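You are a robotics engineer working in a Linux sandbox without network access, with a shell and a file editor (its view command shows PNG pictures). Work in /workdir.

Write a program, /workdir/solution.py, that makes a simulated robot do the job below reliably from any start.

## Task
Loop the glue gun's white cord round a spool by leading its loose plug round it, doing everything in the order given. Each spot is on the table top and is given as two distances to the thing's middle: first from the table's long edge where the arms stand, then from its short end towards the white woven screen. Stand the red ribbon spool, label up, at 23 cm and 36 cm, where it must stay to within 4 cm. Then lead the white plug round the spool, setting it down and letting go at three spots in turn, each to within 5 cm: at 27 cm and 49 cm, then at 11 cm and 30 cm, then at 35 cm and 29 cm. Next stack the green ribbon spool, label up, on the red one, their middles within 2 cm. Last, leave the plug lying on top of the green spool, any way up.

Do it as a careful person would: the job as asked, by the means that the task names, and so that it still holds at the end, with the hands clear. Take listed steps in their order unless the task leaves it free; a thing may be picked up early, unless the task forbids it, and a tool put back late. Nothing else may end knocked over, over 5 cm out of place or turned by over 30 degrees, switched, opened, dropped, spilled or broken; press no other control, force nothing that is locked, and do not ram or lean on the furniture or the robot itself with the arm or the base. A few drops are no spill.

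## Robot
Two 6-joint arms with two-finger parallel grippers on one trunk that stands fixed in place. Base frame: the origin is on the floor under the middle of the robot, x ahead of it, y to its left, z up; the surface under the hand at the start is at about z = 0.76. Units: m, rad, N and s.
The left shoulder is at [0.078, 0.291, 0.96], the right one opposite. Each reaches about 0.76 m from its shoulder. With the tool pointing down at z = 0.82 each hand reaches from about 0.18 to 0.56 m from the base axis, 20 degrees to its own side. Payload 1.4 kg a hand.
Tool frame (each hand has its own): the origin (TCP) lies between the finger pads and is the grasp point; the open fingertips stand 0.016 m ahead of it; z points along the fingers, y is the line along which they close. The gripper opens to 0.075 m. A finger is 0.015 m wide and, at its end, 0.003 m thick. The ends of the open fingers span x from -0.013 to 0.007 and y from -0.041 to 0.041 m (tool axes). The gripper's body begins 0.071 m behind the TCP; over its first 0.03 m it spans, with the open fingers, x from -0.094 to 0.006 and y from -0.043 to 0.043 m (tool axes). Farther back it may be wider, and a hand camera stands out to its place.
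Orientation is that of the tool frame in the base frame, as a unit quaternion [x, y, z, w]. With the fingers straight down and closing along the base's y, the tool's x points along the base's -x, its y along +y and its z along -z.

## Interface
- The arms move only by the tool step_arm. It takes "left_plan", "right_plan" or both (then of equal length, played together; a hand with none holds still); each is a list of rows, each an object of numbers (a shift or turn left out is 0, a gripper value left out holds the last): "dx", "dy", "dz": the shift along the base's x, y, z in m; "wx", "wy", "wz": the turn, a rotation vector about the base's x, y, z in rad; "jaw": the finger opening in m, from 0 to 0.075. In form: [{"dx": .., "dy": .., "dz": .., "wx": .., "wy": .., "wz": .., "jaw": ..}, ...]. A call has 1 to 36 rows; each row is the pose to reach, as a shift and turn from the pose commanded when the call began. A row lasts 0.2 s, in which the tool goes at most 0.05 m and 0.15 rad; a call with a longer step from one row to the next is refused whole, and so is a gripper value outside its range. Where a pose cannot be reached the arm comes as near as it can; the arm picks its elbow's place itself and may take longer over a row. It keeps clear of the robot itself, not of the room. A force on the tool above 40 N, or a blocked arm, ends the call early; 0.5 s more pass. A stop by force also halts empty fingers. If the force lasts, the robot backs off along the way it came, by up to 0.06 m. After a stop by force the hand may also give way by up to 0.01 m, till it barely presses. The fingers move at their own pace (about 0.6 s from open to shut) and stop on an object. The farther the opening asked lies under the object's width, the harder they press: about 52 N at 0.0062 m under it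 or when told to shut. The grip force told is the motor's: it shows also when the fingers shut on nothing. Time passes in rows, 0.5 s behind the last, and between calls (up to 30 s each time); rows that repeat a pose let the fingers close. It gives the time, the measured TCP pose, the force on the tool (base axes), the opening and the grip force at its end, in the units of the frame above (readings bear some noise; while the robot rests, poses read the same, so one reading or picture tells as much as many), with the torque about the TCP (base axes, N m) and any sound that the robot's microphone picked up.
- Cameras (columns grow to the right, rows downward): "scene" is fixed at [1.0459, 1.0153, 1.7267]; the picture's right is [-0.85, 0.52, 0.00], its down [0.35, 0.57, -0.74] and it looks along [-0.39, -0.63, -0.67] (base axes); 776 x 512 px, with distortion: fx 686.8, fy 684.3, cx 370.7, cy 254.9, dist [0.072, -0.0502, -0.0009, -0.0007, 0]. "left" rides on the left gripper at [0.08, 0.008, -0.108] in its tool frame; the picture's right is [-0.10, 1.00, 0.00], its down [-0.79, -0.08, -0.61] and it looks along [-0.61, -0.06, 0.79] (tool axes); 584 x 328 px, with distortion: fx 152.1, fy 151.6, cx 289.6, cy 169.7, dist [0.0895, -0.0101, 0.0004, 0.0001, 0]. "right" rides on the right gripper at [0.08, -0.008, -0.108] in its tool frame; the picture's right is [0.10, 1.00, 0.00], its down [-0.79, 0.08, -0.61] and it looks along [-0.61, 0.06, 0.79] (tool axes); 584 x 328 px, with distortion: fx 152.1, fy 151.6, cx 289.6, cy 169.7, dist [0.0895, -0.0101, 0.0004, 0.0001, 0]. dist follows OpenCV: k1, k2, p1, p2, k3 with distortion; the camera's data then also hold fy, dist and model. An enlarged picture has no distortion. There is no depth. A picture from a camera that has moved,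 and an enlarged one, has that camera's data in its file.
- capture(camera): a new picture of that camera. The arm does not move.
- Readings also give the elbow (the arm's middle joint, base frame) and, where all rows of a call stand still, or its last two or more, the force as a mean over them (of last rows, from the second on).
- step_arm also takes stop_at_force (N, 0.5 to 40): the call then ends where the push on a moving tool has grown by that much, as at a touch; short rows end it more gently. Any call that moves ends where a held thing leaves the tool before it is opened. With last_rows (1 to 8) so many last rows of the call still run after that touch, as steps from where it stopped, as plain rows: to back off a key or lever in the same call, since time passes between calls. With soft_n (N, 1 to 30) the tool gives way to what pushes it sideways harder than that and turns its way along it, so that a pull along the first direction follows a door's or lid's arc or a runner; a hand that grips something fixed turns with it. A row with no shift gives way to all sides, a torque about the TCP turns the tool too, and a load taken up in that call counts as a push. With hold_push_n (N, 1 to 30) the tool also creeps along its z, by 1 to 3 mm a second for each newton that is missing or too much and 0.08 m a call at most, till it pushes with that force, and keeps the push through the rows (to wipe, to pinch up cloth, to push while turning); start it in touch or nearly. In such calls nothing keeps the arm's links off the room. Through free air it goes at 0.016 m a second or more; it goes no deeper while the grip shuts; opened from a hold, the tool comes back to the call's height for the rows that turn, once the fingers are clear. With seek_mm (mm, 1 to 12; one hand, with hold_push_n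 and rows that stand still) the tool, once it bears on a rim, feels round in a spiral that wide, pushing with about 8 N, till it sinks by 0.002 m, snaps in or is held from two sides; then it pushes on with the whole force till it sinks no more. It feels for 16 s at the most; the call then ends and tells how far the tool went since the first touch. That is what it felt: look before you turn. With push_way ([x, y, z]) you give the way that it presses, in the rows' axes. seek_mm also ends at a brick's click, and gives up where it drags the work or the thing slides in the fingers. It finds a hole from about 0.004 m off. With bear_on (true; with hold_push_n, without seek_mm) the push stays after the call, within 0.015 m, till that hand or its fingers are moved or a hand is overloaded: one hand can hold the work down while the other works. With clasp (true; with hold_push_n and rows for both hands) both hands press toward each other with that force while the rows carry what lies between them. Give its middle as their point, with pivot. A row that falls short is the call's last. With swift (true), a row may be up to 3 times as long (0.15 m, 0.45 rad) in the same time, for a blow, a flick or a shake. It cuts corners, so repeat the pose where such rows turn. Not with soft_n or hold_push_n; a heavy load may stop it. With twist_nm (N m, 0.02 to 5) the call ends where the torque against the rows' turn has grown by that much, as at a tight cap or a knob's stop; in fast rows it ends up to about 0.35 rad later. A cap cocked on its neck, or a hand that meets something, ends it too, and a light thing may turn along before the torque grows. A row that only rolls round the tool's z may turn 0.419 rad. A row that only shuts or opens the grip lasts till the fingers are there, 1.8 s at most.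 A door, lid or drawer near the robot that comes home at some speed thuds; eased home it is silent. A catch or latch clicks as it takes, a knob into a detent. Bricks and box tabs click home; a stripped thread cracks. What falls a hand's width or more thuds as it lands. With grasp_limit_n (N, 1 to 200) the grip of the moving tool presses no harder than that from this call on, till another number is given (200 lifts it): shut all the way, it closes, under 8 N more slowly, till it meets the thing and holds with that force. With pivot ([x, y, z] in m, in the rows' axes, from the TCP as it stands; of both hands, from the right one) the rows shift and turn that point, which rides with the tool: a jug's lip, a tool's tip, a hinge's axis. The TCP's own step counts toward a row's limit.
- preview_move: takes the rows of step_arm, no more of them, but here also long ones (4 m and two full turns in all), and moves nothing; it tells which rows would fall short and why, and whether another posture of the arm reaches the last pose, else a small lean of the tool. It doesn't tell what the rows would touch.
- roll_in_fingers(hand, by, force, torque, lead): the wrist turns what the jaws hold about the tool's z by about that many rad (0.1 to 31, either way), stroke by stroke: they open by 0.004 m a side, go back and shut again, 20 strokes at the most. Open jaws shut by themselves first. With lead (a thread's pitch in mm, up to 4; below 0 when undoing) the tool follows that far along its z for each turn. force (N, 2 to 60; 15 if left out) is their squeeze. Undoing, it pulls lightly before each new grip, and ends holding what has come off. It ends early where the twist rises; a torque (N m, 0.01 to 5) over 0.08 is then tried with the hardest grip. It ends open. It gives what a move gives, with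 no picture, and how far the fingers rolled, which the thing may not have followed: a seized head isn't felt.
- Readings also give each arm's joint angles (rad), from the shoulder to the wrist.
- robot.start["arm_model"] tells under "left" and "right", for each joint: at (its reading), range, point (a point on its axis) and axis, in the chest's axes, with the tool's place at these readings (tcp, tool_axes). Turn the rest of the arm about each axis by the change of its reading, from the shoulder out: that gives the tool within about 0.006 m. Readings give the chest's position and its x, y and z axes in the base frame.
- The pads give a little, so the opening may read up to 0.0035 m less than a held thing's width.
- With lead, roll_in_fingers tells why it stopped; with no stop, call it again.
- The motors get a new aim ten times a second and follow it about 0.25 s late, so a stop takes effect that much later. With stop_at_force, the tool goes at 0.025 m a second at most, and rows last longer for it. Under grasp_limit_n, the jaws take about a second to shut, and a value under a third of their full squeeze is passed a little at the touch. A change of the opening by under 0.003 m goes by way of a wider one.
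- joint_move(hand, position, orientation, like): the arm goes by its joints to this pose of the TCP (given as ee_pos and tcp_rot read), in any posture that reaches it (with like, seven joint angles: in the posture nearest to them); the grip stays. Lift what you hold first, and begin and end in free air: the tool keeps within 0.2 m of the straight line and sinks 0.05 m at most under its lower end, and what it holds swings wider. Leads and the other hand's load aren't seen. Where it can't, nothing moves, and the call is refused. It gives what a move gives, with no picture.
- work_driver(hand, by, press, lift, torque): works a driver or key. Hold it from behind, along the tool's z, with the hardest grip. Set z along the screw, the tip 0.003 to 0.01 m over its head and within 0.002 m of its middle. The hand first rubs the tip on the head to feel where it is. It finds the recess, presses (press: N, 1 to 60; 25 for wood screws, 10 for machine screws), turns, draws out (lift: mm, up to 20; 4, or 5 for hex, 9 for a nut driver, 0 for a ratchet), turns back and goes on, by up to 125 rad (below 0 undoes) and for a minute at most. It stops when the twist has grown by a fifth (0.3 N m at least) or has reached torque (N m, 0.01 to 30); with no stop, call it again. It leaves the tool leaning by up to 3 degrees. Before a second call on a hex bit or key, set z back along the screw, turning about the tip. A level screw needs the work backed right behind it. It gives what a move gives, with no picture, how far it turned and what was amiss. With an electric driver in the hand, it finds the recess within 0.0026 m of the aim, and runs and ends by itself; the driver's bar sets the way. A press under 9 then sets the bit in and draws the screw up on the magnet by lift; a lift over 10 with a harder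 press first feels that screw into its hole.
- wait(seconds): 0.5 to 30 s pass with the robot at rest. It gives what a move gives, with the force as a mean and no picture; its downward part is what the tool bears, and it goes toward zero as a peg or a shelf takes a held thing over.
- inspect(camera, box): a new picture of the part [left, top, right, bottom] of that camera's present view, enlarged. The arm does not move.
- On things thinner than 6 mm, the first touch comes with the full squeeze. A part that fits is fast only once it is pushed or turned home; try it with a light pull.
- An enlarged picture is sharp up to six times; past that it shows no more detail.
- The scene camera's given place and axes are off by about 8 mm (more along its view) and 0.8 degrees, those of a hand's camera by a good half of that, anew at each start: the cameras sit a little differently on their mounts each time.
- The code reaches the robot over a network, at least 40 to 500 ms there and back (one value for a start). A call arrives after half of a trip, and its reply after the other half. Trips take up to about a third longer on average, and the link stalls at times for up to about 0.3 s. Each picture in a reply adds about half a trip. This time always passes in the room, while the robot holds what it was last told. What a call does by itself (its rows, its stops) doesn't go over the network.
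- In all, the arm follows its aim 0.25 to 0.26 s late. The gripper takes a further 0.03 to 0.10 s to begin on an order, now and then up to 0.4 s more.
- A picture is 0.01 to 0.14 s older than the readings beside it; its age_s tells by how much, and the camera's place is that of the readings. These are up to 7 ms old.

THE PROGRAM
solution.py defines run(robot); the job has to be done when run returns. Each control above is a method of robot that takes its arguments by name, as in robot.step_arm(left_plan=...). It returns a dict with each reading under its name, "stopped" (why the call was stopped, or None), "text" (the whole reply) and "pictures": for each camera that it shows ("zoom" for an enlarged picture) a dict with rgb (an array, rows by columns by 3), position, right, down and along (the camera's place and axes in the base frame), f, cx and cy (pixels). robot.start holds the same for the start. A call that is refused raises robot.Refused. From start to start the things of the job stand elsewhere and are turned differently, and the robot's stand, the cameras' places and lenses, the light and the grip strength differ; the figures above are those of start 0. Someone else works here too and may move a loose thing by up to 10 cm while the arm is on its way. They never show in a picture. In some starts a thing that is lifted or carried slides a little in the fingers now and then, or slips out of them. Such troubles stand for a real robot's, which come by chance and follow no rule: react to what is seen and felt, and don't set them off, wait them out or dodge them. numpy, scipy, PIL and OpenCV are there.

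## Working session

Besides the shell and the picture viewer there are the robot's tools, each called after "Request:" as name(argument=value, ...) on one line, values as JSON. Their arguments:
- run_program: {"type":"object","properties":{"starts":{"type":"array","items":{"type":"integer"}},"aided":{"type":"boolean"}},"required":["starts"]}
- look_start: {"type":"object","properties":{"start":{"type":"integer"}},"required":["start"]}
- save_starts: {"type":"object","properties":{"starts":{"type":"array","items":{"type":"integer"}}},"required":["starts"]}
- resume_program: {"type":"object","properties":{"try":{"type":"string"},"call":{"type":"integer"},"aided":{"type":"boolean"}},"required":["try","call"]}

Start 0 reads:
time_s: 0.0
left_ee_pos: [0.2916, 0.1646, 1.0026]
left_tcp_rot: [0.001, 1.0, 0.002, 0.004]
left_ft_force: [0.7, -0.1, -0.5]
left_moment: [0.02, -0.02, 0.0]
left_opening: 0.075
left_grasp_force: 0.1
left_joint angles: [0.461, 0.131, 0.0, 1.593, 1.41, 1.576, 0.457]
left_elbow: [0.109, 0.2761, 1.222]
right_ee_pos: [0.3186, -0.1052, 0.9581]
right_tcp_rot: [-0.002, 1.0, 0.002, 0.007]
right_ft_force: [0.4, -0.2, 0.3]
right_moment: [-0.01, -0.01, 0.02]
right_opening: 0.075
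right_grasp_force: 0.2
right_joint angles: [0.574, 0.326, 0.0, 1.527, 1.274, 1.576, 0.571]
right_elbow: [0.1481, -0.2431, 1.21]
chest position: [0.0, 0.0001, 0.96]
chest axes: [[1.0, 0.0, 0.0], [0.0, 1.0, 0.0], [0.0, 0.0, 1.0]]
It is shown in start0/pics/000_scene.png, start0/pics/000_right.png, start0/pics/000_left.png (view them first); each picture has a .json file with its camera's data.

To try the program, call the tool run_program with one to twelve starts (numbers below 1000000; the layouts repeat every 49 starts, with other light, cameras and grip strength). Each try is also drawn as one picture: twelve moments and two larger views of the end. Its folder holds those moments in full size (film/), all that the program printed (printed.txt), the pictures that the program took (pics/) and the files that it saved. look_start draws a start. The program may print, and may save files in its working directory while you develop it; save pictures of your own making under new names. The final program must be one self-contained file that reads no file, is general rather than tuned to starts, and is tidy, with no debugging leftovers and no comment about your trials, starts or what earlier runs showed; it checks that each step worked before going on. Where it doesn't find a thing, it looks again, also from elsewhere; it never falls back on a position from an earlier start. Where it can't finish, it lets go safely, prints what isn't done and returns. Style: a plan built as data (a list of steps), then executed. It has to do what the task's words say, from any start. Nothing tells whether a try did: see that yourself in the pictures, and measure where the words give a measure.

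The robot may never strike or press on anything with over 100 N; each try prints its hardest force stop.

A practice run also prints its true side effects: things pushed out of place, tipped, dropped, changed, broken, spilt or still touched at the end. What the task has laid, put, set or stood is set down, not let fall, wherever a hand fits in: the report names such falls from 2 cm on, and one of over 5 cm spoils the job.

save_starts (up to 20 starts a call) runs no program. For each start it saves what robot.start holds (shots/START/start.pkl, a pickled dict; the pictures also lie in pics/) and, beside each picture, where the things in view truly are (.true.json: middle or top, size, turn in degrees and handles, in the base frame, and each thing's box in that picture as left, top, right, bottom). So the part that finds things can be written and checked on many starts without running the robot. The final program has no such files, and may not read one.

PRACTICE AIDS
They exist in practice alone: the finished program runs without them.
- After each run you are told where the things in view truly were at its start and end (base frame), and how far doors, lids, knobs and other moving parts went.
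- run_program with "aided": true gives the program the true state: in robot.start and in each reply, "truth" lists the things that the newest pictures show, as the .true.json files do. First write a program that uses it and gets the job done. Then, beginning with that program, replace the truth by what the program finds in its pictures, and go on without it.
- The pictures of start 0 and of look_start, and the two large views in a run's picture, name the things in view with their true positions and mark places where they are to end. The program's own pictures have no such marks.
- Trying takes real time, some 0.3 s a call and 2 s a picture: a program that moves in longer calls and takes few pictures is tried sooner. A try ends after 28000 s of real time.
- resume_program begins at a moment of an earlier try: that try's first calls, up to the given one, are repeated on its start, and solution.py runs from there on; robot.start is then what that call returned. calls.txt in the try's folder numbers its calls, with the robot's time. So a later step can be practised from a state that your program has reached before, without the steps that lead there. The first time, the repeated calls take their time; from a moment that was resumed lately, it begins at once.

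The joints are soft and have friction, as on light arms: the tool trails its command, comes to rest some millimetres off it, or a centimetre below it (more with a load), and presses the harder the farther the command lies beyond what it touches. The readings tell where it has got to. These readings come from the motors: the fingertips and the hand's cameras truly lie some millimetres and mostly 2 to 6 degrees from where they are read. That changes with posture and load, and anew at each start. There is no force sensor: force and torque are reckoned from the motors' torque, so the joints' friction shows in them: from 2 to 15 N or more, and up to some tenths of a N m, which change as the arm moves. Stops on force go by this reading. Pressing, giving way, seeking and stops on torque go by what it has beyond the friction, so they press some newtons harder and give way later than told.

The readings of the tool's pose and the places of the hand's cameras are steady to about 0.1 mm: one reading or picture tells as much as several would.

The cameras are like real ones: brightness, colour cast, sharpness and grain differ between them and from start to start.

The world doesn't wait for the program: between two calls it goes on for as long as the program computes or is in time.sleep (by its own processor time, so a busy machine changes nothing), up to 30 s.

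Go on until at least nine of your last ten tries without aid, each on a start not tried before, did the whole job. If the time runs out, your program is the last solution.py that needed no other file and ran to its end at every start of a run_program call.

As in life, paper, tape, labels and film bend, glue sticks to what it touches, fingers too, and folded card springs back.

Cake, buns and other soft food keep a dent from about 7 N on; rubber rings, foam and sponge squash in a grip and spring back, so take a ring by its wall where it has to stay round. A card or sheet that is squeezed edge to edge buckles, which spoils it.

```bash
cd /workdir; ls -laR . | head -50; cat start0/pics/*.json; nproc; free -g; python3 -c "import cv2, scipy, numpy; print(cv2.__version__, scipy.__version__, numpy.__version__)"; pip list 2>/dev/null
```

```text
.:
total 16
drwxr-xr-x  4 agent agent 4096 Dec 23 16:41 .
drwxr-xr-x 22 root  root  4096 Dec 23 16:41 ..
drwxr-xr-x  2 agent agent 4096 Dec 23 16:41 pics
drwxr-xr-x  3 agent agent 4096 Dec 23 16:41 start0

./pics:
total 8
drwxr-xr-x 2 agent agent 4096 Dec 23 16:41 .
drwxr-xr-x 4 agent agent 4096 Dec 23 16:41 ..

./start0:
total 12
drwxr-xr-x 3 agent agent 4096 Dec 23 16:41 .
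drwxr-xr-x 4 agent agent 4096 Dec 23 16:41 ..
drwxr-xr-x 2 agent agent 4096 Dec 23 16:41 pics

./start0/pics:
total 1208
drwxr-xr-x 2 agent agent   4096 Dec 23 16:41 .
drwxr-xr-x 3 agent agent   4096 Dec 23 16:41 ..
-rw-r--r-- 1 agent agent    274 Jan  1  1970 000_left.json
-rw-r--r-- 1 agent agent 310302 Jan  1  1970 000_left.png
-rw-r--r-- 1 agent agent    277 Jan  1  1970 000_right.json
-rw-r--r-- 1 agent agent 269826 Jan  1  1970 000_right.png
-rw-r--r-- 1 agent agent    277 Jan  1  1970 000_scene.json
-rw-r--r-- 1 agent agent 632497 Jan  1  1970 000_scene.png
{"position": [0.211, 0.1722, 1.1093], "right": [0.0994, 0.995, 0.0024], "down": [0.782, -0.0796, 0.6182], "along": [0.6153, -0.0596, -0.7861], "f": 152.1, "cx": 289.6, "cy": 169.7, "fy": 151.6, "dist": [0.0895, -0.0101, 0.0004, 0.0001, 0], "model": "radial", "age_s": 0.043}{"position": [0.2369, -0.1138, 1.0651], "right": [-0.1016, 0.9948, 0.0001], "down": [0.7777, 0.0794, 0.6237], "along": [0.6205, 0.0635, -0.7817], "f": 152.1, "cx": 289.6, "cy": 169.7, "fy": 151.6, "dist": [0.0895, -0.0101, 0.0004, 0.0001, 0], "model": "radial", "age_s": 0.039}{"position": [1.0459, 1.0153, 1.7267], "right": [-0.8524, 0.5228, 0.0], "down": [0.3507, 0.5718, -0.7417], "along": [-0.3878, -0.6323, -0.6707], "f": 686.8, "cx": 370.7, "cy": 254.9, "fy": 684.3, "dist": [0.072, -0.0502, -0.0009, -0.0007, 0], "model": "radial", "age_s": 0.108}2
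               total        used        free      shared  buff/cache   available
Mem:               3           0           3           0           0           3
Swap:              0           0           0
4.12.0 1.16.1 2.3.5
```

View /workdir/start0/pics/000_scene.png

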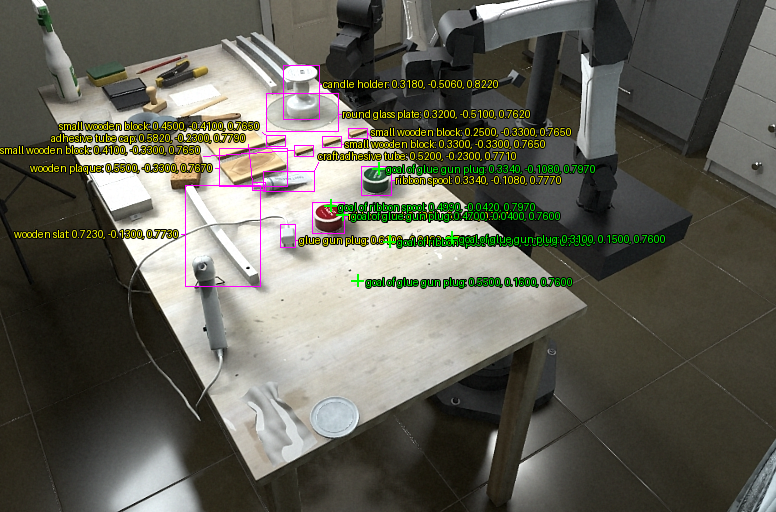

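View /workdir/start0/pics/000_right.png

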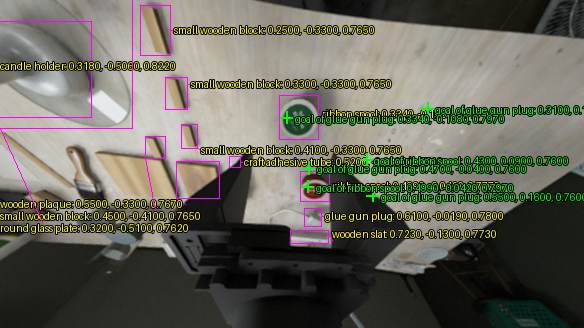

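View /workdir/start0/pics/000_left.png

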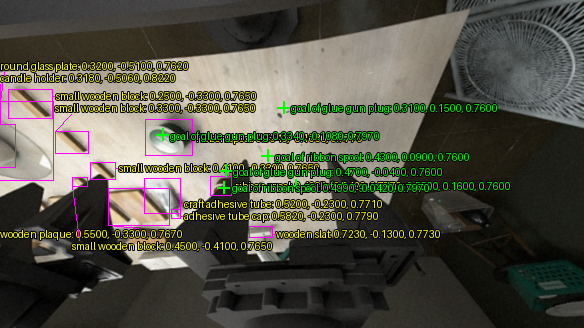

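Request:
save_starts(starts=[0,1,2,3,4,5,6,7,8,9,10,11,12,13,14,15,16,17,18,19])

```text
shots/0: start.pkl, pics/000_scene.true.json, pics/000_right.true.json, pics/000_left.true.json
shots/1: start.pkl, pics/000_scene.true.json, pics/000_right.true.json, pics/000_left.true.json
shots/2: start.pkl, pics/000_scene.true.json, pics/000_right.true.json, pics/000_left.true.json
shots/3: start.pkl, pics/000_scene.true.json, pics/000_right.true.json, pics/000_left.true.json
shots/4: start.pkl, pics/000_scene.true.json, pics/000_right.true.json, pics/000_left.true.json
shots/5: start.pkl, pics/000_scene.true.json, pics/000_right.true.json, pics/000_left.true.json
shots/6: start.pkl, pics/000_scene.true.json, pics/000_right.true.json, pics/000_left.true.json
shots/7: start.pkl, pics/000_scene.true.json, pics/000_right.true.json, pics/000_left.true.json
shots/8: start.pkl, pics/000_scene.true.json, pics/000_right.true.json, pics/000_left.true.json
shots/9: start.pkl, pics/000_scene.true.json, pics/000_right.true.json, pics/000_left.true.json
shots/10: start.pkl, pics/000_scene.true.json, pics/000_right.true.json, pics/000_left.true.json
shots/11: start.pkl, pics/000_scene.true.json, pics/000_right.true.json, pics/000_left.true.json
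shots/12: start.pkl, pics/000_scene.true.json, pics/000_right.true.json, pics/000_left.true.json
shots/13: start.pkl, pics/000_scene.true.json, pics/000_right.true.json, pics/000_left.true.json
shots/14: start.pkl, pics/000_scene.true.json, pics/000_right.true.json, pics/000_left.true.json
shots/15: start.pkl, pics/000_scene.true.json, pics/000_right.true.json, pics/000_left.true.json
shots/16: start.pkl, pics/000_scene.true.json, pics/000_right.true.json, pics/000_left.true.json
shots/17: start.pkl, pics/000_scene.true.json, pics/000_right.true.json, pics/000_left.true.json
shots/18: start.pkl, pics/000_scene.true.json, pics/000_right.true.json, pics/000_left.true.json
shots/19: start.pkl, pics/000_scene.true.json, pics/000_right.true.json, pics/000_left.true.json
```

Request:
save_starts(starts=[20,21,22,23,24,25,26,27,28,29,30,31,32,33,34,35,36,37,38])

```text
shots/20: start.pkl, pics/000_scene.true.json, pics/000_right.true.json, pics/000_left.true.json
shots/21: start.pkl, pics/000_scene.true.json, pics/000_right.true.json, pics/000_left.true.json
shots/22: start.pkl, pics/000_scene.true.json, pics/000_right.true.json, pics/000_left.true.json
shots/23: start.pkl, pics/000_scene.true.json, pics/000_right.true.json, pics/000_left.true.json
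shots/24: start.pkl, pics/000_scene.true.json, pics/000_right.true.json, pics/000_left.true.json
shots/25: start.pkl, pics/000_scene.true.json, pics/000_right.true.json, pics/000_left.true.json
shots/26: start.pkl, pics/000_scene.true.json, pics/000_right.true.json, pics/000_left.true.json
shots/27: start.pkl, pics/000_scene.true.json, pics/000_right.true.json, pics/000_left.true.json
shots/28: start.pkl, pics/000_scene.true.json, pics/000_right.true.json, pics/000_left.true.json
shots/29: start.pkl, pics/000_scene.true.json, pics/000_right.true.json, pics/000_left.true.json
shots/30: start.pkl, pics/000_scene.true.json, pics/000_right.true.json, pics/000_left.true.json
shots/31: start.pkl, pics/000_scene.true.json, pics/000_right.true.json, pics/000_left.true.json
shots/32: start.pkl, pics/000_scene.true.json, pics/000_right.true.json, pics/000_left.true.json
shots/33: start.pkl, pics/000_scene.true.json, pics/000_right.true.json, pics/000_left.true.json
shots/34: start.pkl, pics/000_scene.true.json, pics/000_right.true.json, pics/000_left.true.json
shots/35: start.pkl, pics/000_scene.true.json, pics/000_right.true.json, pics/000_left.true.json
shots/36: start.pkl, pics/000_scene.true.json, pics/000_right.true.json, pics/000_left.true.json
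shots/37: start.pkl, pics/000_scene.true.json, pics/000_right.true.json, pics/000_left.true.json
shots/38: start.pkl, pics/000_scene.true.json, pics/000_right.true.json, pics/000_left.true.json
```

```bash
cd /workdir; ls shots/0 shots/0/pics; cat shots/0/pics/000_scene.true.json; echo; python3 -c "
import pickle
d=pickle.load(open('shots/0/start.pkl','rb'))
for k,v in d.items():
    if k=='pictures':
        for c,p in v.items(): print(c,{a:(b if a!='rgb' else b.shape) for a,b in p.items()})
    else: print(k,repr(v))
"
```

```text
shots/0:
pics
start.pkl

shots/0/pics:
000_left.json
000_left.png
000_left.true.json
000_right.json
000_right.png
000_right.true.json
000_scene.json
000_scene.png
000_scene.true.json
{"time_s": 0.0, "things": [{"name": "ribbon spool", "centre": [0.499, -0.042, 0.777], "size": [0.07, 0.07, 0.034], "yaw": 89.0, "tilt": 0, "foot_top_z": [0.76, 0.794], "box": [312, 202, 344, 233]}, {"name": "craft table far end", "top": [0.55, 0.23, 0.76], "size": [0.66, 0.4], "yaw": 0.0}, {"name": "glue gun plug", "centre": [0.61, -0.019, 0.78], "size": [0.03, 0.034, 0.041], "yaw": 156.0, "tilt": 1, "foot_top_z": [0.76, 0.801], "box": [280, 224, 295, 247]}, {"name": "craft table", "top": [0.66, -0.5, 0.76], "size": [0.42, 0.98], "yaw": 0.0}, {"name": "ribbon spool", "centre": [0.334, -0.108, 0.777], "size": [0.07, 0.07, 0.034], "yaw": 39.0, "tilt": 0, "foot_top_z": [0.76, 0.794], "box": [361, 166, 391, 195]}, {"name": "small wooden block", "centre": [0.33, -0.33, 0.765], "size": [0.048, 0.016, 0.01], "yaw": 0.0, "tilt": 0, "foot_top_z": [0.76, 0.769], "box": [322, 136, 341, 147]}, {"name": "craft adhesive tube", "centre": [0.52, -0.23, 0.771], "size": [0.051, 0.033, 0.141], "yaw": 90.0, "tilt": 82, "foot_top_z": [0.745, 0.797], "box": [263, 171, 314, 191]}, {"name":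 "small wooden block", "centre": [0.25, -0.33, 0.765], "size": [0.048, 0.016, 0.01], "yaw": 0.0, "tilt": 0, "foot_top_z": [0.76, 0.769], "box": [348, 128, 367, 138]}, {"name": "small wooden block", "centre": [0.41, -0.33, 0.765], "size": [0.048, 0.016, 0.01], "yaw": 0.0, "tilt": 0, "foot_top_z": [0.76, 0.769], "box": [294, 145, 313, 156]}, {"name": "adhesive tube cap", "centre": [0.582, -0.23, 0.779], "size": [0.017, 0.017, 0.027], "yaw": 90.0, "tilt": 82, "foot_top_z": [0.769, 0.789], "box": [252, 182, 265, 190]}, {"name": "wooden plaque", "centre": [0.55, -0.33, 0.767], "size": [0.14, 0.09, 0.014], "yaw": 0.0, "tilt": 0, "foot_top_z": [0.76, 0.774], "box": [219, 148, 287, 186]}, {"name": "small wooden block", "centre": [0.45, -0.41, 0.765], "size": [0.048, 0.016, 0.01], "yaw": 0.0, "tilt": 0, "foot_top_z": [0.76, 0.769], "box": [266, 135, 285, 146]}, {"name": "candle holder", "centre": [0.318, -0.506, 0.822], "size": [0.09, 0.09, 0.116], "yaw": 0.0, "tilt": 0, "foot_top_z": [0.764, 0.88], "box": [283, 65, 319, 119]}, {"name": "round glass plate", "centre": [0.32, -0.51, 0.762], "size": [0.2, 0.2, 0.004], "yaw": 0.0, "tilt": 0, "foot_top_z": [0.76, 0.764], "box": [266, 93, 338, 131]}, {"name": "wooden slat", "centre": [0.723, -0.13, 0.773], "size": [0.358, 0.025, 0.026], "yaw": 90.0, "tilt": 0, "foot_top_z": [0.76, 0.786], "box": [185, 185, 260, 286]}]}
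stopped None
text 'time_s: 0.0\nleft_ee_pos: [0.2916, 0.1646, 1.0026]\nleft_tcp_rot: [0.001, 1.0, 0.002, 0.004]\nleft_ft_force: [0.7, -0.1, -0.5]\nleft_moment: [0.02, -0.02, 0.0]\nleft_opening: 0.075\nleft_grasp_force: 0.1\nleft_joint angles: [0.461, 0.131, 0.0, 1.593, 1.41, 1.576, 0.457]\nleft_elbow: [0.109, 0.2761, 1.222]\nright_ee_pos: [0.3186, -0.1052, 0.9581]\nright_tcp_rot: [-0.002, 1.0, 0.002, 0.007]\nright_ft_force: [0.4, -0.2, 0.3]\nright_moment: [-0.01, -0.01, 0.02]\nright_opening: 0.075\nright_grasp_force: 0.2\nright_joint angles: [0.574, 0.326, 0.0, 1.527, 1.274, 1.576, 0.571]\nright_elbow: [0.1481, -0.2431, 1.21]\nchest position: [0.0, 0.0001, 0.96]\nchest axes: [[1.0, 0.0, 0.0], [0.0, 1.0, 0.0], [0.0, 0.0, 1.0]]'
time_s 0.0
left_ee_pos [0.2916, 0.1646, 1.0026]
left_tcp_rot [0.001, 1.0, 0.002, 0.004]
left_ft_force [0.7, -0.1, -0.5]
left_moment [0.02, -0.02, 0.0]
left_opening 0.075
left_grasp_force 0.1
left_joint angles [0.461, 0.131, 0.0, 1.593, 1.41, 1.576, 0.457]
left_elbow [0.109, 0.2761, 1.222]
right_ee_pos [0.3186, -0.1052, 0.9581]
right_tcp_rot [-0.002, 1.0, 0.002, 0.007]
right_ft_force [0.4, -0.2, 0.3]
right_moment [-0.01, -0.01, 0.02]
right_opening 0.075
right_grasp_force 0.2
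right_joint angles [0.574, 0.326, 0.0, 1.527, 1.274, 1.576, 0.571]
right_elbow [0.1481, -0.2431, 1.21]
chest position [0.0, 0.0001, 0.96]
chest axes [[1.0, 0.0, 0.0], [0.0, 1.0, 0.0], [0.0, 0.0, 1.0]]
scene {'position': array([1.0459, 1.0153, 1.7267]), 'right': array([-0.8524,  0.5228,  0.    ]), 'down': array([ 0.3507,  0.5718, -0.7417]), 'along': array([-0.3878, -0.6323, -0.6707]), 'f': 686.8, 'cx': 370.7, 'cy': 254.9, 'fy': 684.3, 'dist': array([ 0.072 , -0.0502, -0.0009, -0.0007,  0.    ]), 'model': 'radial', 'age_s': 0.108, 'rgb': (512, 776, 3)}
right {'position': array([ 0.2369, -0.1138,  1.0651]), 'right': array([-1.016e-01,  9.948e-01,  1.000e-04]), 'down': array([0.7777, 0.0794, 0.6237]), 'along': array([ 0.6205,  0.0635, -0.7817]), 'f': 152.1, 'cx': 289.6, 'cy': 169.7, 'fy': 151.6, 'dist': array([ 0.0895, -0.0101,  0.0004,  0.0001,  0.    ]), 'model': 'radial', 'age_s': 0.039, 'rgb': (328, 584, 3)}
left {'position': array([0.211 , 0.1722, 1.1093]), 'right': array([0.0994, 0.995 , 0.0024]), 'down': array([ 0.782 , -0.0796,  0.6182]), 'along': array([ 0.6153, -0.0596, -0.7861]), 'f': 152.1, 'cx': 289.6, 'cy': 169.7, 'fy': 151.6, 'dist': array([ 0.0895, -0.0101,  0.0004,  0.0001,  0.    ]), 'model': 'radial', 'age_s': 0.043, 'rgb': (328, 584, 3)}
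arm_model {'left': {'at': [0.46042, 0.13177, 0.0, 1.59383, 1.4111, 1.5769, 0.45815], 'range': [[-2.58309, 3.01942], [-1.53589, 2.05949], [0.0, 0.0], [0.03491, 3.05433], [-1.53589, 1.53589], [0.03491, 3.10669], [-2.05949, 2.05949]], 'point': [[0.06, 0.3, -0.0409], [0.0779, 0.2911, 0.0], [0.0779, 0.2911, 0.0], [0.109, 0.2757, 0.2617], [0.3341, 0.164, 0.2832], [0.3698, 0.1463, 0.2094], [0.3347, 0.164, 0.1739]], 'axis': [[0.0, 0.0, -1.0], [0.4444, 0.8958, 0.0], [0.0, 0.0, 0.0], [0.4444, 0.8958, 0.0], [0.4444, 0.8958, 0.0], [0.8958, -0.4444, 0.005], [-0.0072, -0.0032, 1.0]], 'slides': [False, False, False, False, False, False, False], 'tcp': [0.2917, 0.1645, 0.0426], 'tool_axes': [[-1.0, 0.0024, -0.0072], [0.0024, 1.0, 0.0032], [0.0072, 0.0032, -1.0]]}, 'right': {'at': [0.57491, 0.32707, 0.0, 1.52786, 1.27357, 1.57586, 0.57142], 'range': [[-2.58309, 3.01942], [-1.53589, 2.05949], [0.0, 0.0], [0.03491, 3.05433], [-1.53589, 1.53589], [0.03491, 3.10669], [-2.05949, 2.05949]], 'point': [[0.06, -0.3, -0.0409], [0.0768, -0.2891, 0.0], [0.0768, -0.2891, 0.0], [0.1479, -0.243, 0.25], [0.3594, -0.1059, 0.239], [0.3934, -0.0839, 0.1655], [0.3607, -0.1053, 0.1297]], 'axis': [[0.0, 0.0, 1.0], [-0.5438, 0.8392, 0.0], [0.0, 0.0, 0.0], [-0.5438, 0.8392, 0.0], [-0.5438, 0.8392, 0.0], [-0.8391, -0.5438, -0.0132], [0.0139, 0.0029, -0.9999]], 'slides': [False, False, False, False, False, False, False], 'tcp': [0.3186, -0.1051, -0.0019], 'tool_axes': [[-0.9999, -0.0036, -0.0139], [-0.0036, 1.0, 0.0029], [0.0139, 0.0029, -0.9999]]}}
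```

Request:
save_starts(starts=[39,40,41,42,43,44,45,46,47,48])

```text
shots/39: start.pkl, pics/000_scene.true.json, pics/000_right.true.json, pics/000_left.true.json
shots/40: start.pkl, pics/000_scene.true.json, pics/000_right.true.json, pics/000_left.true.json
shots/41: start.pkl, pics/000_scene.true.json, pics/000_right.true.json, pics/000_left.true.json
shots/42: start.pkl, pics/000_scene.true.json, pics/000_right.true.json, pics/000_left.true.json
shots/43: start.pkl, pics/000_scene.true.json, pics/000_right.true.json, pics/000_left.true.json
shots/44: start.pkl, pics/000_scene.true.json, pics/000_right.true.json, pics/000_left.true.json
shots/45: start.pkl, pics/000_scene.true.json, pics/000_right.true.json, pics/000_left.true.json
shots/46: start.pkl, pics/000_scene.true.json, pics/000_right.true.json, pics/000_left.true.json
shots/47: start.pkl, pics/000_scene.true.json, pics/000_right.true.json, pics/000_left.true.json
shots/48: start.pkl, pics/000_scene.true.json, pics/000_right.true.json, pics/000_left.true.json
```

```bash
cd /workdir; mkdir -p dev; cat > dev/mont.py <<'E'
import pickle, cv2, numpy as np, json, sys
def load(s): return pickle.load(open(f'/workdir/shots/{s}/start.pkl','rb'))
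if __name__=='__main__':
    d=load(0)
    for c,p in d['pictures'].items():
        cv2.imwrite(f'dev/s0_{c}.png', cv2.resize(p['rgb'][:,:,::-1],None,fx=2,fy=2,interpolation=cv2.INTER_CUBIC))
    for s in range(39):
        t=json.load(open(f'shots/{s}/pics/000_scene.true.json'))['things']
        o=[]
        for x in t:
            if x['name'] in('ribbon spool','glue gun plug'): o.append((x['name'][-5:],x['centre'],x['yaw'],x['tilt']))
            if 'table' in x['name']: o.append((x['top'],x['size'],x['yaw']))
        print(s,o, load(s)['pictures']['scene']['position'])
E
python3 dev/mont.py
```

```text
0 [('spool', [0.499, -0.042, 0.777], 89.0, 0), ([0.55, 0.23, 0.76], [0.66, 0.4], 0.0), (' plug', [0.61, -0.019, 0.78], 156.0, 1), ([0.66, -0.5, 0.76], [0.42, 0.98], 0.0), ('spool', [0.334, -0.108, 0.777], 39.0, 0)] [1.0459 1.0153 1.7267]
1 [('spool', [0.468, -0.167, 0.777], 1.0, 0), ([0.55, 0.18, 0.76], [0.66, 0.4], 0.0), (' plug', [0.653, -0.094, 0.78], 67.0, 1), ([0.66, -0.55, 0.76], [0.42, 0.98], 0.0), ('spool', [0.336, -0.186, 0.777], 48.0, 0)] [ 1.3295 -1.0486  1.5415]
2 [('spool', [0.496, -0.04, 0.777], -137.0, 0), ([0.6, 0.23, 0.76], [0.66, 0.4], 0.0), (' plug', [0.708, -0.009, 0.78], -27.0, 0), ([0.71, -0.5, 0.76], [0.42, 0.98], 0.0), ('spool', [0.321, -0.125, 0.777], -177.0, 0)] [0.9441 0.6522 1.6966]
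3 [('spool', [0.52, -0.109, 0.777], -33.0, 0), ([0.6, 0.18, 0.76], [0.66, 0.4], 0.0), (' plug', [0.61, -0.086, 0.78], -109.0, 8), ([0.71, -0.55, 0.76], [0.42, 0.98], 0.0), ('spool', [0.326, -0.176, 0.777], 144.0, 0)] [1.0013 0.3906 1.8668]
4 [('spool', [0.446, -0.085, 0.777], 168.0, 0), ([0.55, 0.23, 0.76], [0.66, 0.4], 0.0), (' plug', [0.58, -0.019, 0.78], -122.0, 4), ([0.66, -0.5, 0.76], [0.42, 0.98], 0.0), ('spool', [0.296, -0.237, 0.777], -157.0, 0)] [ 1.5372 -0.3782  1.6184]
5 [('spool', [0.528, -0.106, 0.777], 61.0, 0), ([0.55, 0.18, 0.76], [0.66, 0.4], 0.0), (' plug', [0.612, -0.088, 0.78], 106.0, 1), ([0.66, -0.55, 0.76], [0.42, 0.98], 0.0), ('spool', [0.371, -0.269, 0.777], 106.0, 0)] [ 1.4564 -0.4129  1.736 ]
6 [('spool', [0.446, -0.087, 0.777], 147.0, 0), ([0.55, 0.28, 0.76], [0.66, 0.4], 0.0), (' plug', [0.634, -0.002, 0.78], -72.0, 0), ([0.66, -0.45, 0.76], [0.42, 0.98], 0.0), ('spool', [0.305, -0.163, 0.777], 79.0, 0)] [ 1.3574 -0.3963  1.8303]
7 [('spool', [0.546, -0.04, 0.777], -23.0, 0), ([0.55, 0.28, 0.76], [0.66, 0.4], 0.0), (' plug', [0.634, -0.006, 0.78], -10.0, 1), ([0.66, -0.45, 0.76], [0.42, 0.98], 0.0), ('spool', [0.311, -0.154, 0.777], 115.0, 0)] [-0.0172 -1.2303  1.5544]
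8 [('spool', [0.467, 0.01, 0.777], -27.0, 0), ([0.55, 0.28, 0.76], [0.66, 0.4], 0.0), (' plug', [0.58, 0.034, 0.78], -15.0, 4), ([0.66, -0.45, 0.76], [0.42, 0.98], 0.0), ('spool', [0.354, -0.201, 0.777], 146.0, 0)] [1.4515 0.1525 1.6498]
9 [('spool', [0.449, -0.139, 0.777], 150.0, 0), ([0.5, 0.18, 0.76], [0.66, 0.4], 0.0), (' plug', [0.514, -0.052, 0.78], 66.0, 2), ([0.61, -0.55, 0.76], [0.42, 0.98], 0.0), ('spool', [0.268, -0.265, 0.777], 106.0, 0)] [1.3664 0.4968 1.9602]
10 [('spool', [0.467, -0.124, 0.777], 130.0, 0), ([0.5, 0.18, 0.76], [0.66, 0.4], 0.0), (' plug', [0.614, -0.102, 0.78], -78.0, 0), ([0.61, -0.55, 0.76], [0.42, 0.98], 0.0), ('spool', [0.331, -0.146, 0.777], 69.0, 0)] [1.0637 0.4222 2.219 ]
11 [('spool', [0.509, -0.083, 0.777], -88.0, 0), ([0.6, 0.18, 0.76], [0.66, 0.4], 0.0), (' plug', [0.611, -0.067, 0.78], 5.0, 1), ([0.71, -0.55, 0.76], [0.42, 0.98], 0.0), ('spool', [0.34, -0.191, 0.777], -47.0, 0)] [1.6645 0.4998 1.7296]
12 [('spool', [0.472, -0.045, 0.777], -101.0, 0), ([0.55, 0.23, 0.76], [0.66, 0.4], 0.0), (' plug', [0.641, -0.007, 0.78], -8.0, 1), ([0.66, -0.5, 0.76], [0.42, 0.98], 0.0), ('spool', [0.34, -0.15, 0.777], -117.0, 0)] [1.3461 0.4098 1.5507]
13 [('spool', [0.535, -0.181, 0.777], 155.0, 0), ([0.55, 0.18, 0.76], [0.66, 0.4], 0.0), (' plug', [0.6, -0.055, 0.78], 53.0, 1), ([0.66, -0.55, 0.76], [0.42, 0.98], 0.0), ('spool', [0.257, -0.219, 0.777], 45.0, 0)] [ 1.412  -0.0534  1.7357]
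14 [('spool', [0.495, -0.02, 0.777], 10.0, 0), ([0.6, 0.28, 0.76], [0.66, 0.4], 0.0), (' plug', [0.685, -0.003, 0.78], -133.0, 0), ([0.71, -0.45, 0.76], [0.42, 0.98], 0.0), ('spool', [0.369, -0.161, 0.777], 29.0, 0)] [1.517  0.2823 2.1073]
15 [('spool', [0.484, -0.072, 0.777], 31.0, 0), ([0.55, 0.23, 0.76], [0.66, 0.4], 0.0), (' plug', [0.658, -0.046, 0.78], 23.0, 1), ([0.66, -0.5, 0.76], [0.42, 0.98], 0.0), ('spool', [0.316, -0.135, 0.777], 176.0, 0)] [1.593  0.4141 1.8791]
16 [('spool', [0.564, 0.009, 0.777], -67.0, 0), ([0.6, 0.28, 0.76], [0.66, 0.4], 0.0), (' plug', [0.715, 0.026, 0.78], 167.0, 0), ([0.71, -0.45, 0.76], [0.42, 0.98], 0.0), ('spool', [0.336, -0.073, 0.777], 7.0, 0)] [1.1712 0.5499 1.7018]
17 [('spool', [0.541, -0.031, 0.777], -70.0, 0), ([0.6, 0.23, 0.76], [0.66, 0.4], 0.0), (' plug', [0.725, -0.005, 0.78], -110.0, 3), ([0.71, -0.5, 0.76], [0.42, 0.98], 0.0), ('spool', [0.439, -0.094, 0.777], -90.0, 0)] [ 1.518  -0.561   1.6733]
18 [('spool', [0.459, -0.041, 0.777], -6.0, 0), ([0.5, 0.23, 0.76], [0.66, 0.4], 0.0), (' plug', [0.551, -0.002, 0.78], 128.0, 0), ([0.61, -0.5, 0.76], [0.42, 0.98], 0.0), ('spool', [0.211, -0.061, 0.777], -19.0, 0)] [ 1.2951 -0.1853  1.8467]
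19 [('spool', [0.507, -0.085, 0.777], -106.0, 0), ([0.55, 0.23, 0.76], [0.66, 0.4], 0.0), (' plug', [0.63, -0.003, 0.78], 81.0, 2), ([0.66, -0.5, 0.76], [0.42, 0.98], 0.0), ('spool', [0.274, -0.197, 0.777], -119.0, 0)] [1.3073 0.4403 1.5636]
20 [('spool', [0.466, -0.052, 0.777], 116.0, 0), ([0.55, 0.23, 0.76], [0.66, 0.4], 0.0), (' plug', [0.624, -0.013, 0.78], -138.0, 0), ([0.66, -0.5, 0.76], [0.42, 0.98], 0.0), ('spool', [0.321, -0.136, 0.777], 153.0, 0)] [1.3064 0.0059 1.8498]
21 [('spool', [0.504, -0.05, 0.777], 53.0, 0), ([0.55, 0.23, 0.76], [0.66, 0.4], 0.0), (' plug', [0.595, -0.018, 0.78], -50.0, 0), ([0.66, -0.5, 0.76], [0.42, 0.98], 0.0), ('spool', [0.293, -0.094, 0.777], -22.0, 0)] [1.264  0.3608 1.6943]
22 [('spool', [0.491, -0.063, 0.777], 71.0, 0), ([0.5, 0.23, 0.76], [0.66, 0.4], 0.0), (' plug', [0.577, -0.016, 0.78], 112.0, 1), ([0.61, -0.5, 0.76], [0.42, 0.98], 0.0), ('spool', [0.311, -0.229, 0.777], 146.0, 0)] [1.4468 0.3374 2.0289]
23 [('spool', [0.57, -0.011, 0.777], 100.0, 0), ([0.6, 0.28, 0.76], [0.66, 0.4], 0.0), (' plug', [0.71, 0.029, 0.78], -123.0, 0), ([0.71, -0.45, 0.76], [0.42, 0.98], 0.0), ('spool', [0.371, -0.102, 0.777], 173.0, 0)] [1.0406 0.765  1.5367]
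24 [('spool', [0.414, -0.104, 0.777], -71.0, 0), ([0.5, 0.18, 0.76], [0.66, 0.4], 0.0), (' plug', [0.499, -0.08, 0.78], -51.0, 6), ([0.61, -0.55, 0.76], [0.42, 0.98], 0.0), ('spool', [0.319, -0.243, 0.777], -24.0, 0)] [ 1.3346 -0.8031  1.6843]
25 [('spool', [0.59, -0.093, 0.777], 81.0, 0), ([0.6, 0.28, 0.76], [0.66, 0.4], 0.0), (' plug', [0.7, 0.026, 0.779], 140.0, 30), ([0.71, -0.45, 0.76], [0.42, 0.98], 0.0), ('spool', [0.363, -0.173, 0.777], -176.0, 0)] [1.2491 0.1132 1.9188]
26 [('spool', [0.551, -0.029, 0.777], 155.0, 0), ([0.55, 0.28, 0.76], [0.66, 0.4], 0.0), (' plug', [0.648, 0.004, 0.78], -36.0, 0), ([0.66, -0.45, 0.76], [0.42, 0.98], 0.0), ('spool', [0.371, -0.059, 0.777], 78.0, 0)] [1.4132 0.4535 2.064 ]
27 [('spool', [0.551, -0.043, 0.777], 8.0, 0), ([0.6, 0.28, 0.76], [0.66, 0.4], 0.0), (' plug', [0.701, -0.018, 0.78], 157.0, 9), ([0.71, -0.45, 0.76], [0.42, 0.98], 0.0), ('spool', [0.447, -0.069, 0.777], 159.0, 0)] [ 0.7365 -1.3292  1.5408]
28 [('spool', [0.515, -0.092, 0.777], 104.0, 0), ([0.6, 0.23, 0.76], [0.66, 0.4], 0.0), (' plug', [0.663, -0.013, 0.78], 166.0, 1), ([0.71, -0.5, 0.76], [0.42, 0.98], 0.0), ('spool', [0.408, -0.154, 0.777], -139.0, 0)] [0.7457 0.4579 1.9457]
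29 [('spool', [0.468, -0.078, 0.777], -56.0, 0), ([0.55, 0.23, 0.76], [0.66, 0.4], 0.0), (' plug', [0.562, -0.021, 0.78], -151.0, 2), ([0.66, -0.5, 0.76], [0.42, 0.98], 0.0), ('spool', [0.31, -0.137, 0.777], 158.0, 0)] [1.0503 0.2016 1.9588]
30 [('spool', [0.505, 0.011, 0.777], -92.0, 0), ([0.55, 0.28, 0.76], [0.66, 0.4], 0.0), (' plug', [0.664, 0.049, 0.78], -5.0, 3), ([0.66, -0.45, 0.76], [0.42, 0.98], 0.0), ('spool', [0.279, -0.043, 0.777], 35.0, 0)] [0.8296 0.5305 1.8935]
31 [('spool', [0.549, -0.093, 0.777], -142.0, 0), ([0.6, 0.18, 0.76], [0.66, 0.4], 0.0), (' plug', [0.694, -0.06, 0.78], -109.0, 0), ([0.71, -0.55, 0.76], [0.42, 0.98], 0.0), ('spool', [0.414, -0.286, 0.777], -152.0, 0)] [ 1.4728 -0.8362  1.6119]
32 [('spool', [0.427, -0.145, 0.777], 130.0, 0), ([0.5, 0.18, 0.76], [0.66, 0.4], 0.0), (' plug', [0.61, -0.101, 0.78], 14.0, 0), ([0.61, -0.55, 0.76], [0.42, 0.98], 0.0), ('spool', [0.239, -0.192, 0.777], -72.0, 0)] [1.2744 0.2564 1.6722]
33 [('spool', [0.513, -0.041, 0.777], -51.0, 0), ([0.6, 0.23, 0.76], [0.66, 0.4], 0.0), (' plug', [0.679, -0.016, 0.78], 24.0, 1), ([0.71, -0.5, 0.76], [0.42, 0.98], 0.0), ('spool', [0.401, -0.076, 0.777], -118.0, 0)] [ 1.3908 -0.6545  1.7836]
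34 [('spool', [0.518, -0.003, 0.777], 0.0, 0), ([0.6, 0.28, 0.76], [0.66, 0.4], 0.0), (' plug', [0.624, 0.032, 0.78], 19.0, 1), ([0.71, -0.45, 0.76], [0.42, 0.98], 0.0), ('spool', [0.404, -0.16, 0.777], 166.0, 0)] [1.3473 0.1711 1.8145]
35 [('spool', [0.608, -0.104, 0.777], 130.0, 0), ([0.6, 0.23, 0.76], [0.66, 0.4], 0.0), (' plug', [0.704, -0.02, 0.78], -109.0, 0), ('spool', [0.397, -0.202, 0.777], -167.0, 0)] [ 1.1313 -0.7515  1.9451]
36 [('spool', [0.537, -0.046, 0.777], -162.0, 0), ([0.6, 0.23, 0.76], [0.66, 0.4], 0.0), (' plug', [0.658, -0.016, 0.78], -17.0, 1), ([0.71, -0.5, 0.76], [0.42, 0.98], 0.0), ('spool', [0.432, -0.113, 0.777], 11.0, 0)] [ 1.4379 -0.4276  1.8033]
37 [('spool', [0.514, -0.05, 0.777], -114.0, 0), ([0.55, 0.28, 0.76], [0.66, 0.4], 0.0), (' plug', [0.549, 0.037, 0.78], 92.0, 2), ([0.66, -0.45, 0.76], [0.42, 0.98], 0.0), ('spool', [0.273, -0.145, 0.777], -137.0, 0)] [ 1.6115 -1.0631  1.7261]
38 [('spool', [0.455, -0.075, 0.777], 46.0, 0), ([0.55, 0.23, 0.76], [0.66, 0.4], 0.0), (' plug', [0.624, -0.039, 0.78], 99.0, 2), ([0.66, -0.5, 0.76], [0.42, 0.98], 0.0), ('spool', [0.287, -0.216, 0.777], -116.0, 0)] [1.1821 0.0477 1.9354]
```

View /workdir/dev/s0_scene.png

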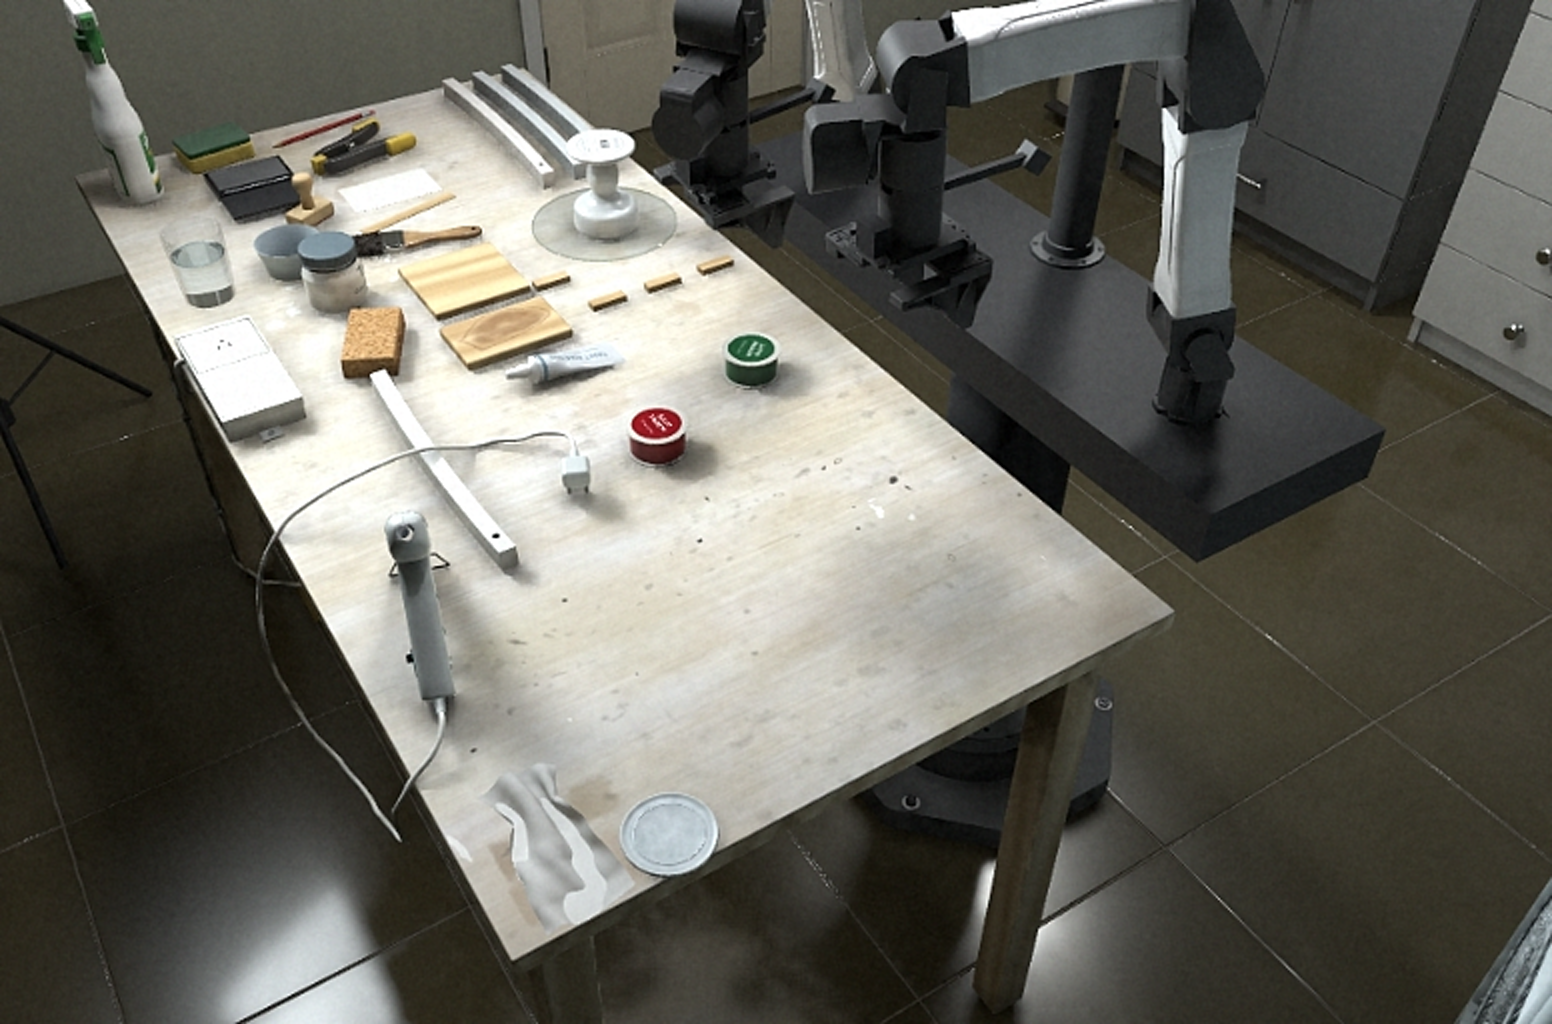

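View /workdir/dev/s0_right.png

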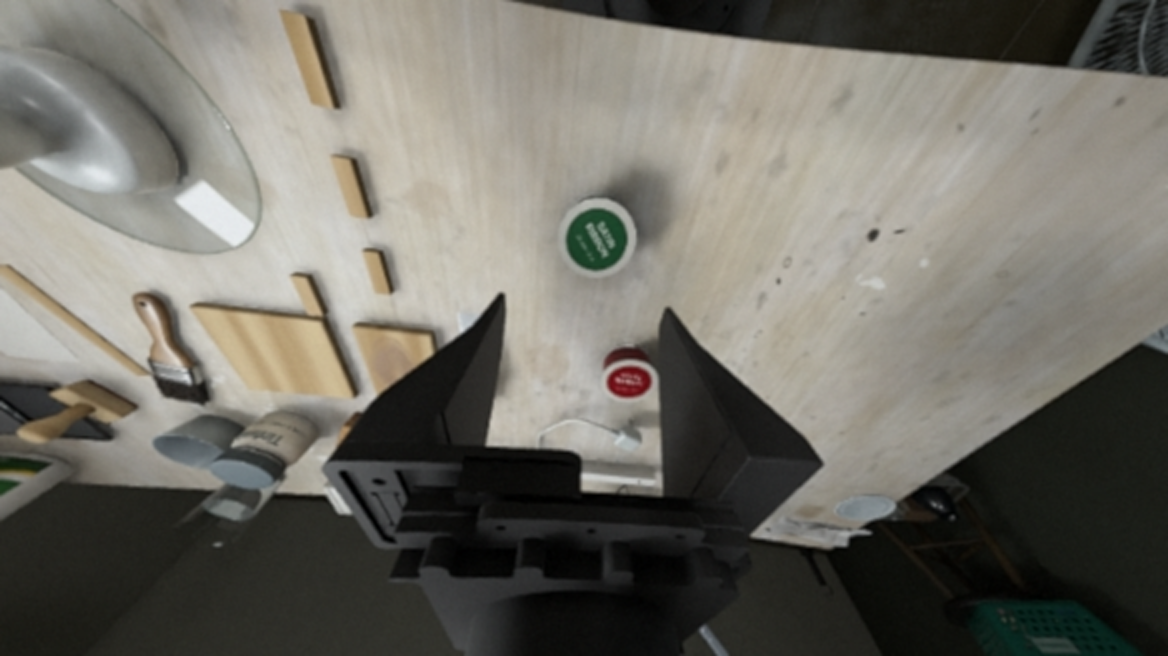

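Request:
look_start(start=9)

```text
time_s: 0.0
left_ee_pos: [0.3219, 0.0926, 0.9575]
left_tcp_rot: [0.0, 1.0, 0.003, 0.002]
left_ft_force: [0.5, 0.1, -0.4]
left_moment: [-0.01, 0.02, -0.02]
left_opening: 0.075
left_grasp_force: 0.1
left_joint angles: [0.599, 0.377, 0.0, 1.464, 1.299, 1.578, 0.599]
left_elbow: [0.157, 0.234, 1.2063]
right_ee_pos: [0.3056, -0.2482, 0.9892]
right_tcp_rot: [-0.001, 1.0, 0.004, 0.0]
right_ft_force: [-0.7, -0.3, -0.5]
right_moment: [0.02, -0.01, 0.02]
right_opening: 0.075
right_grasp_force: 0.1
right_joint angles: [0.173, 0.084, 0.0, 1.703, 1.354, 1.562, 0.171]
right_elbow: [0.101, -0.293, 1.223]
chest position: [-0.0, 0.0001, 0.9602]
chest axes: [[1.0, 0.0, 0.0], [0.0, 1.0, 0.0], [0.0, 0.0, 1.0]]
pictures: runs/004_start9/pics/000_scene.png, runs/004_start9/pics/000_right.png, runs/004_start9/pics/000_left.png
```

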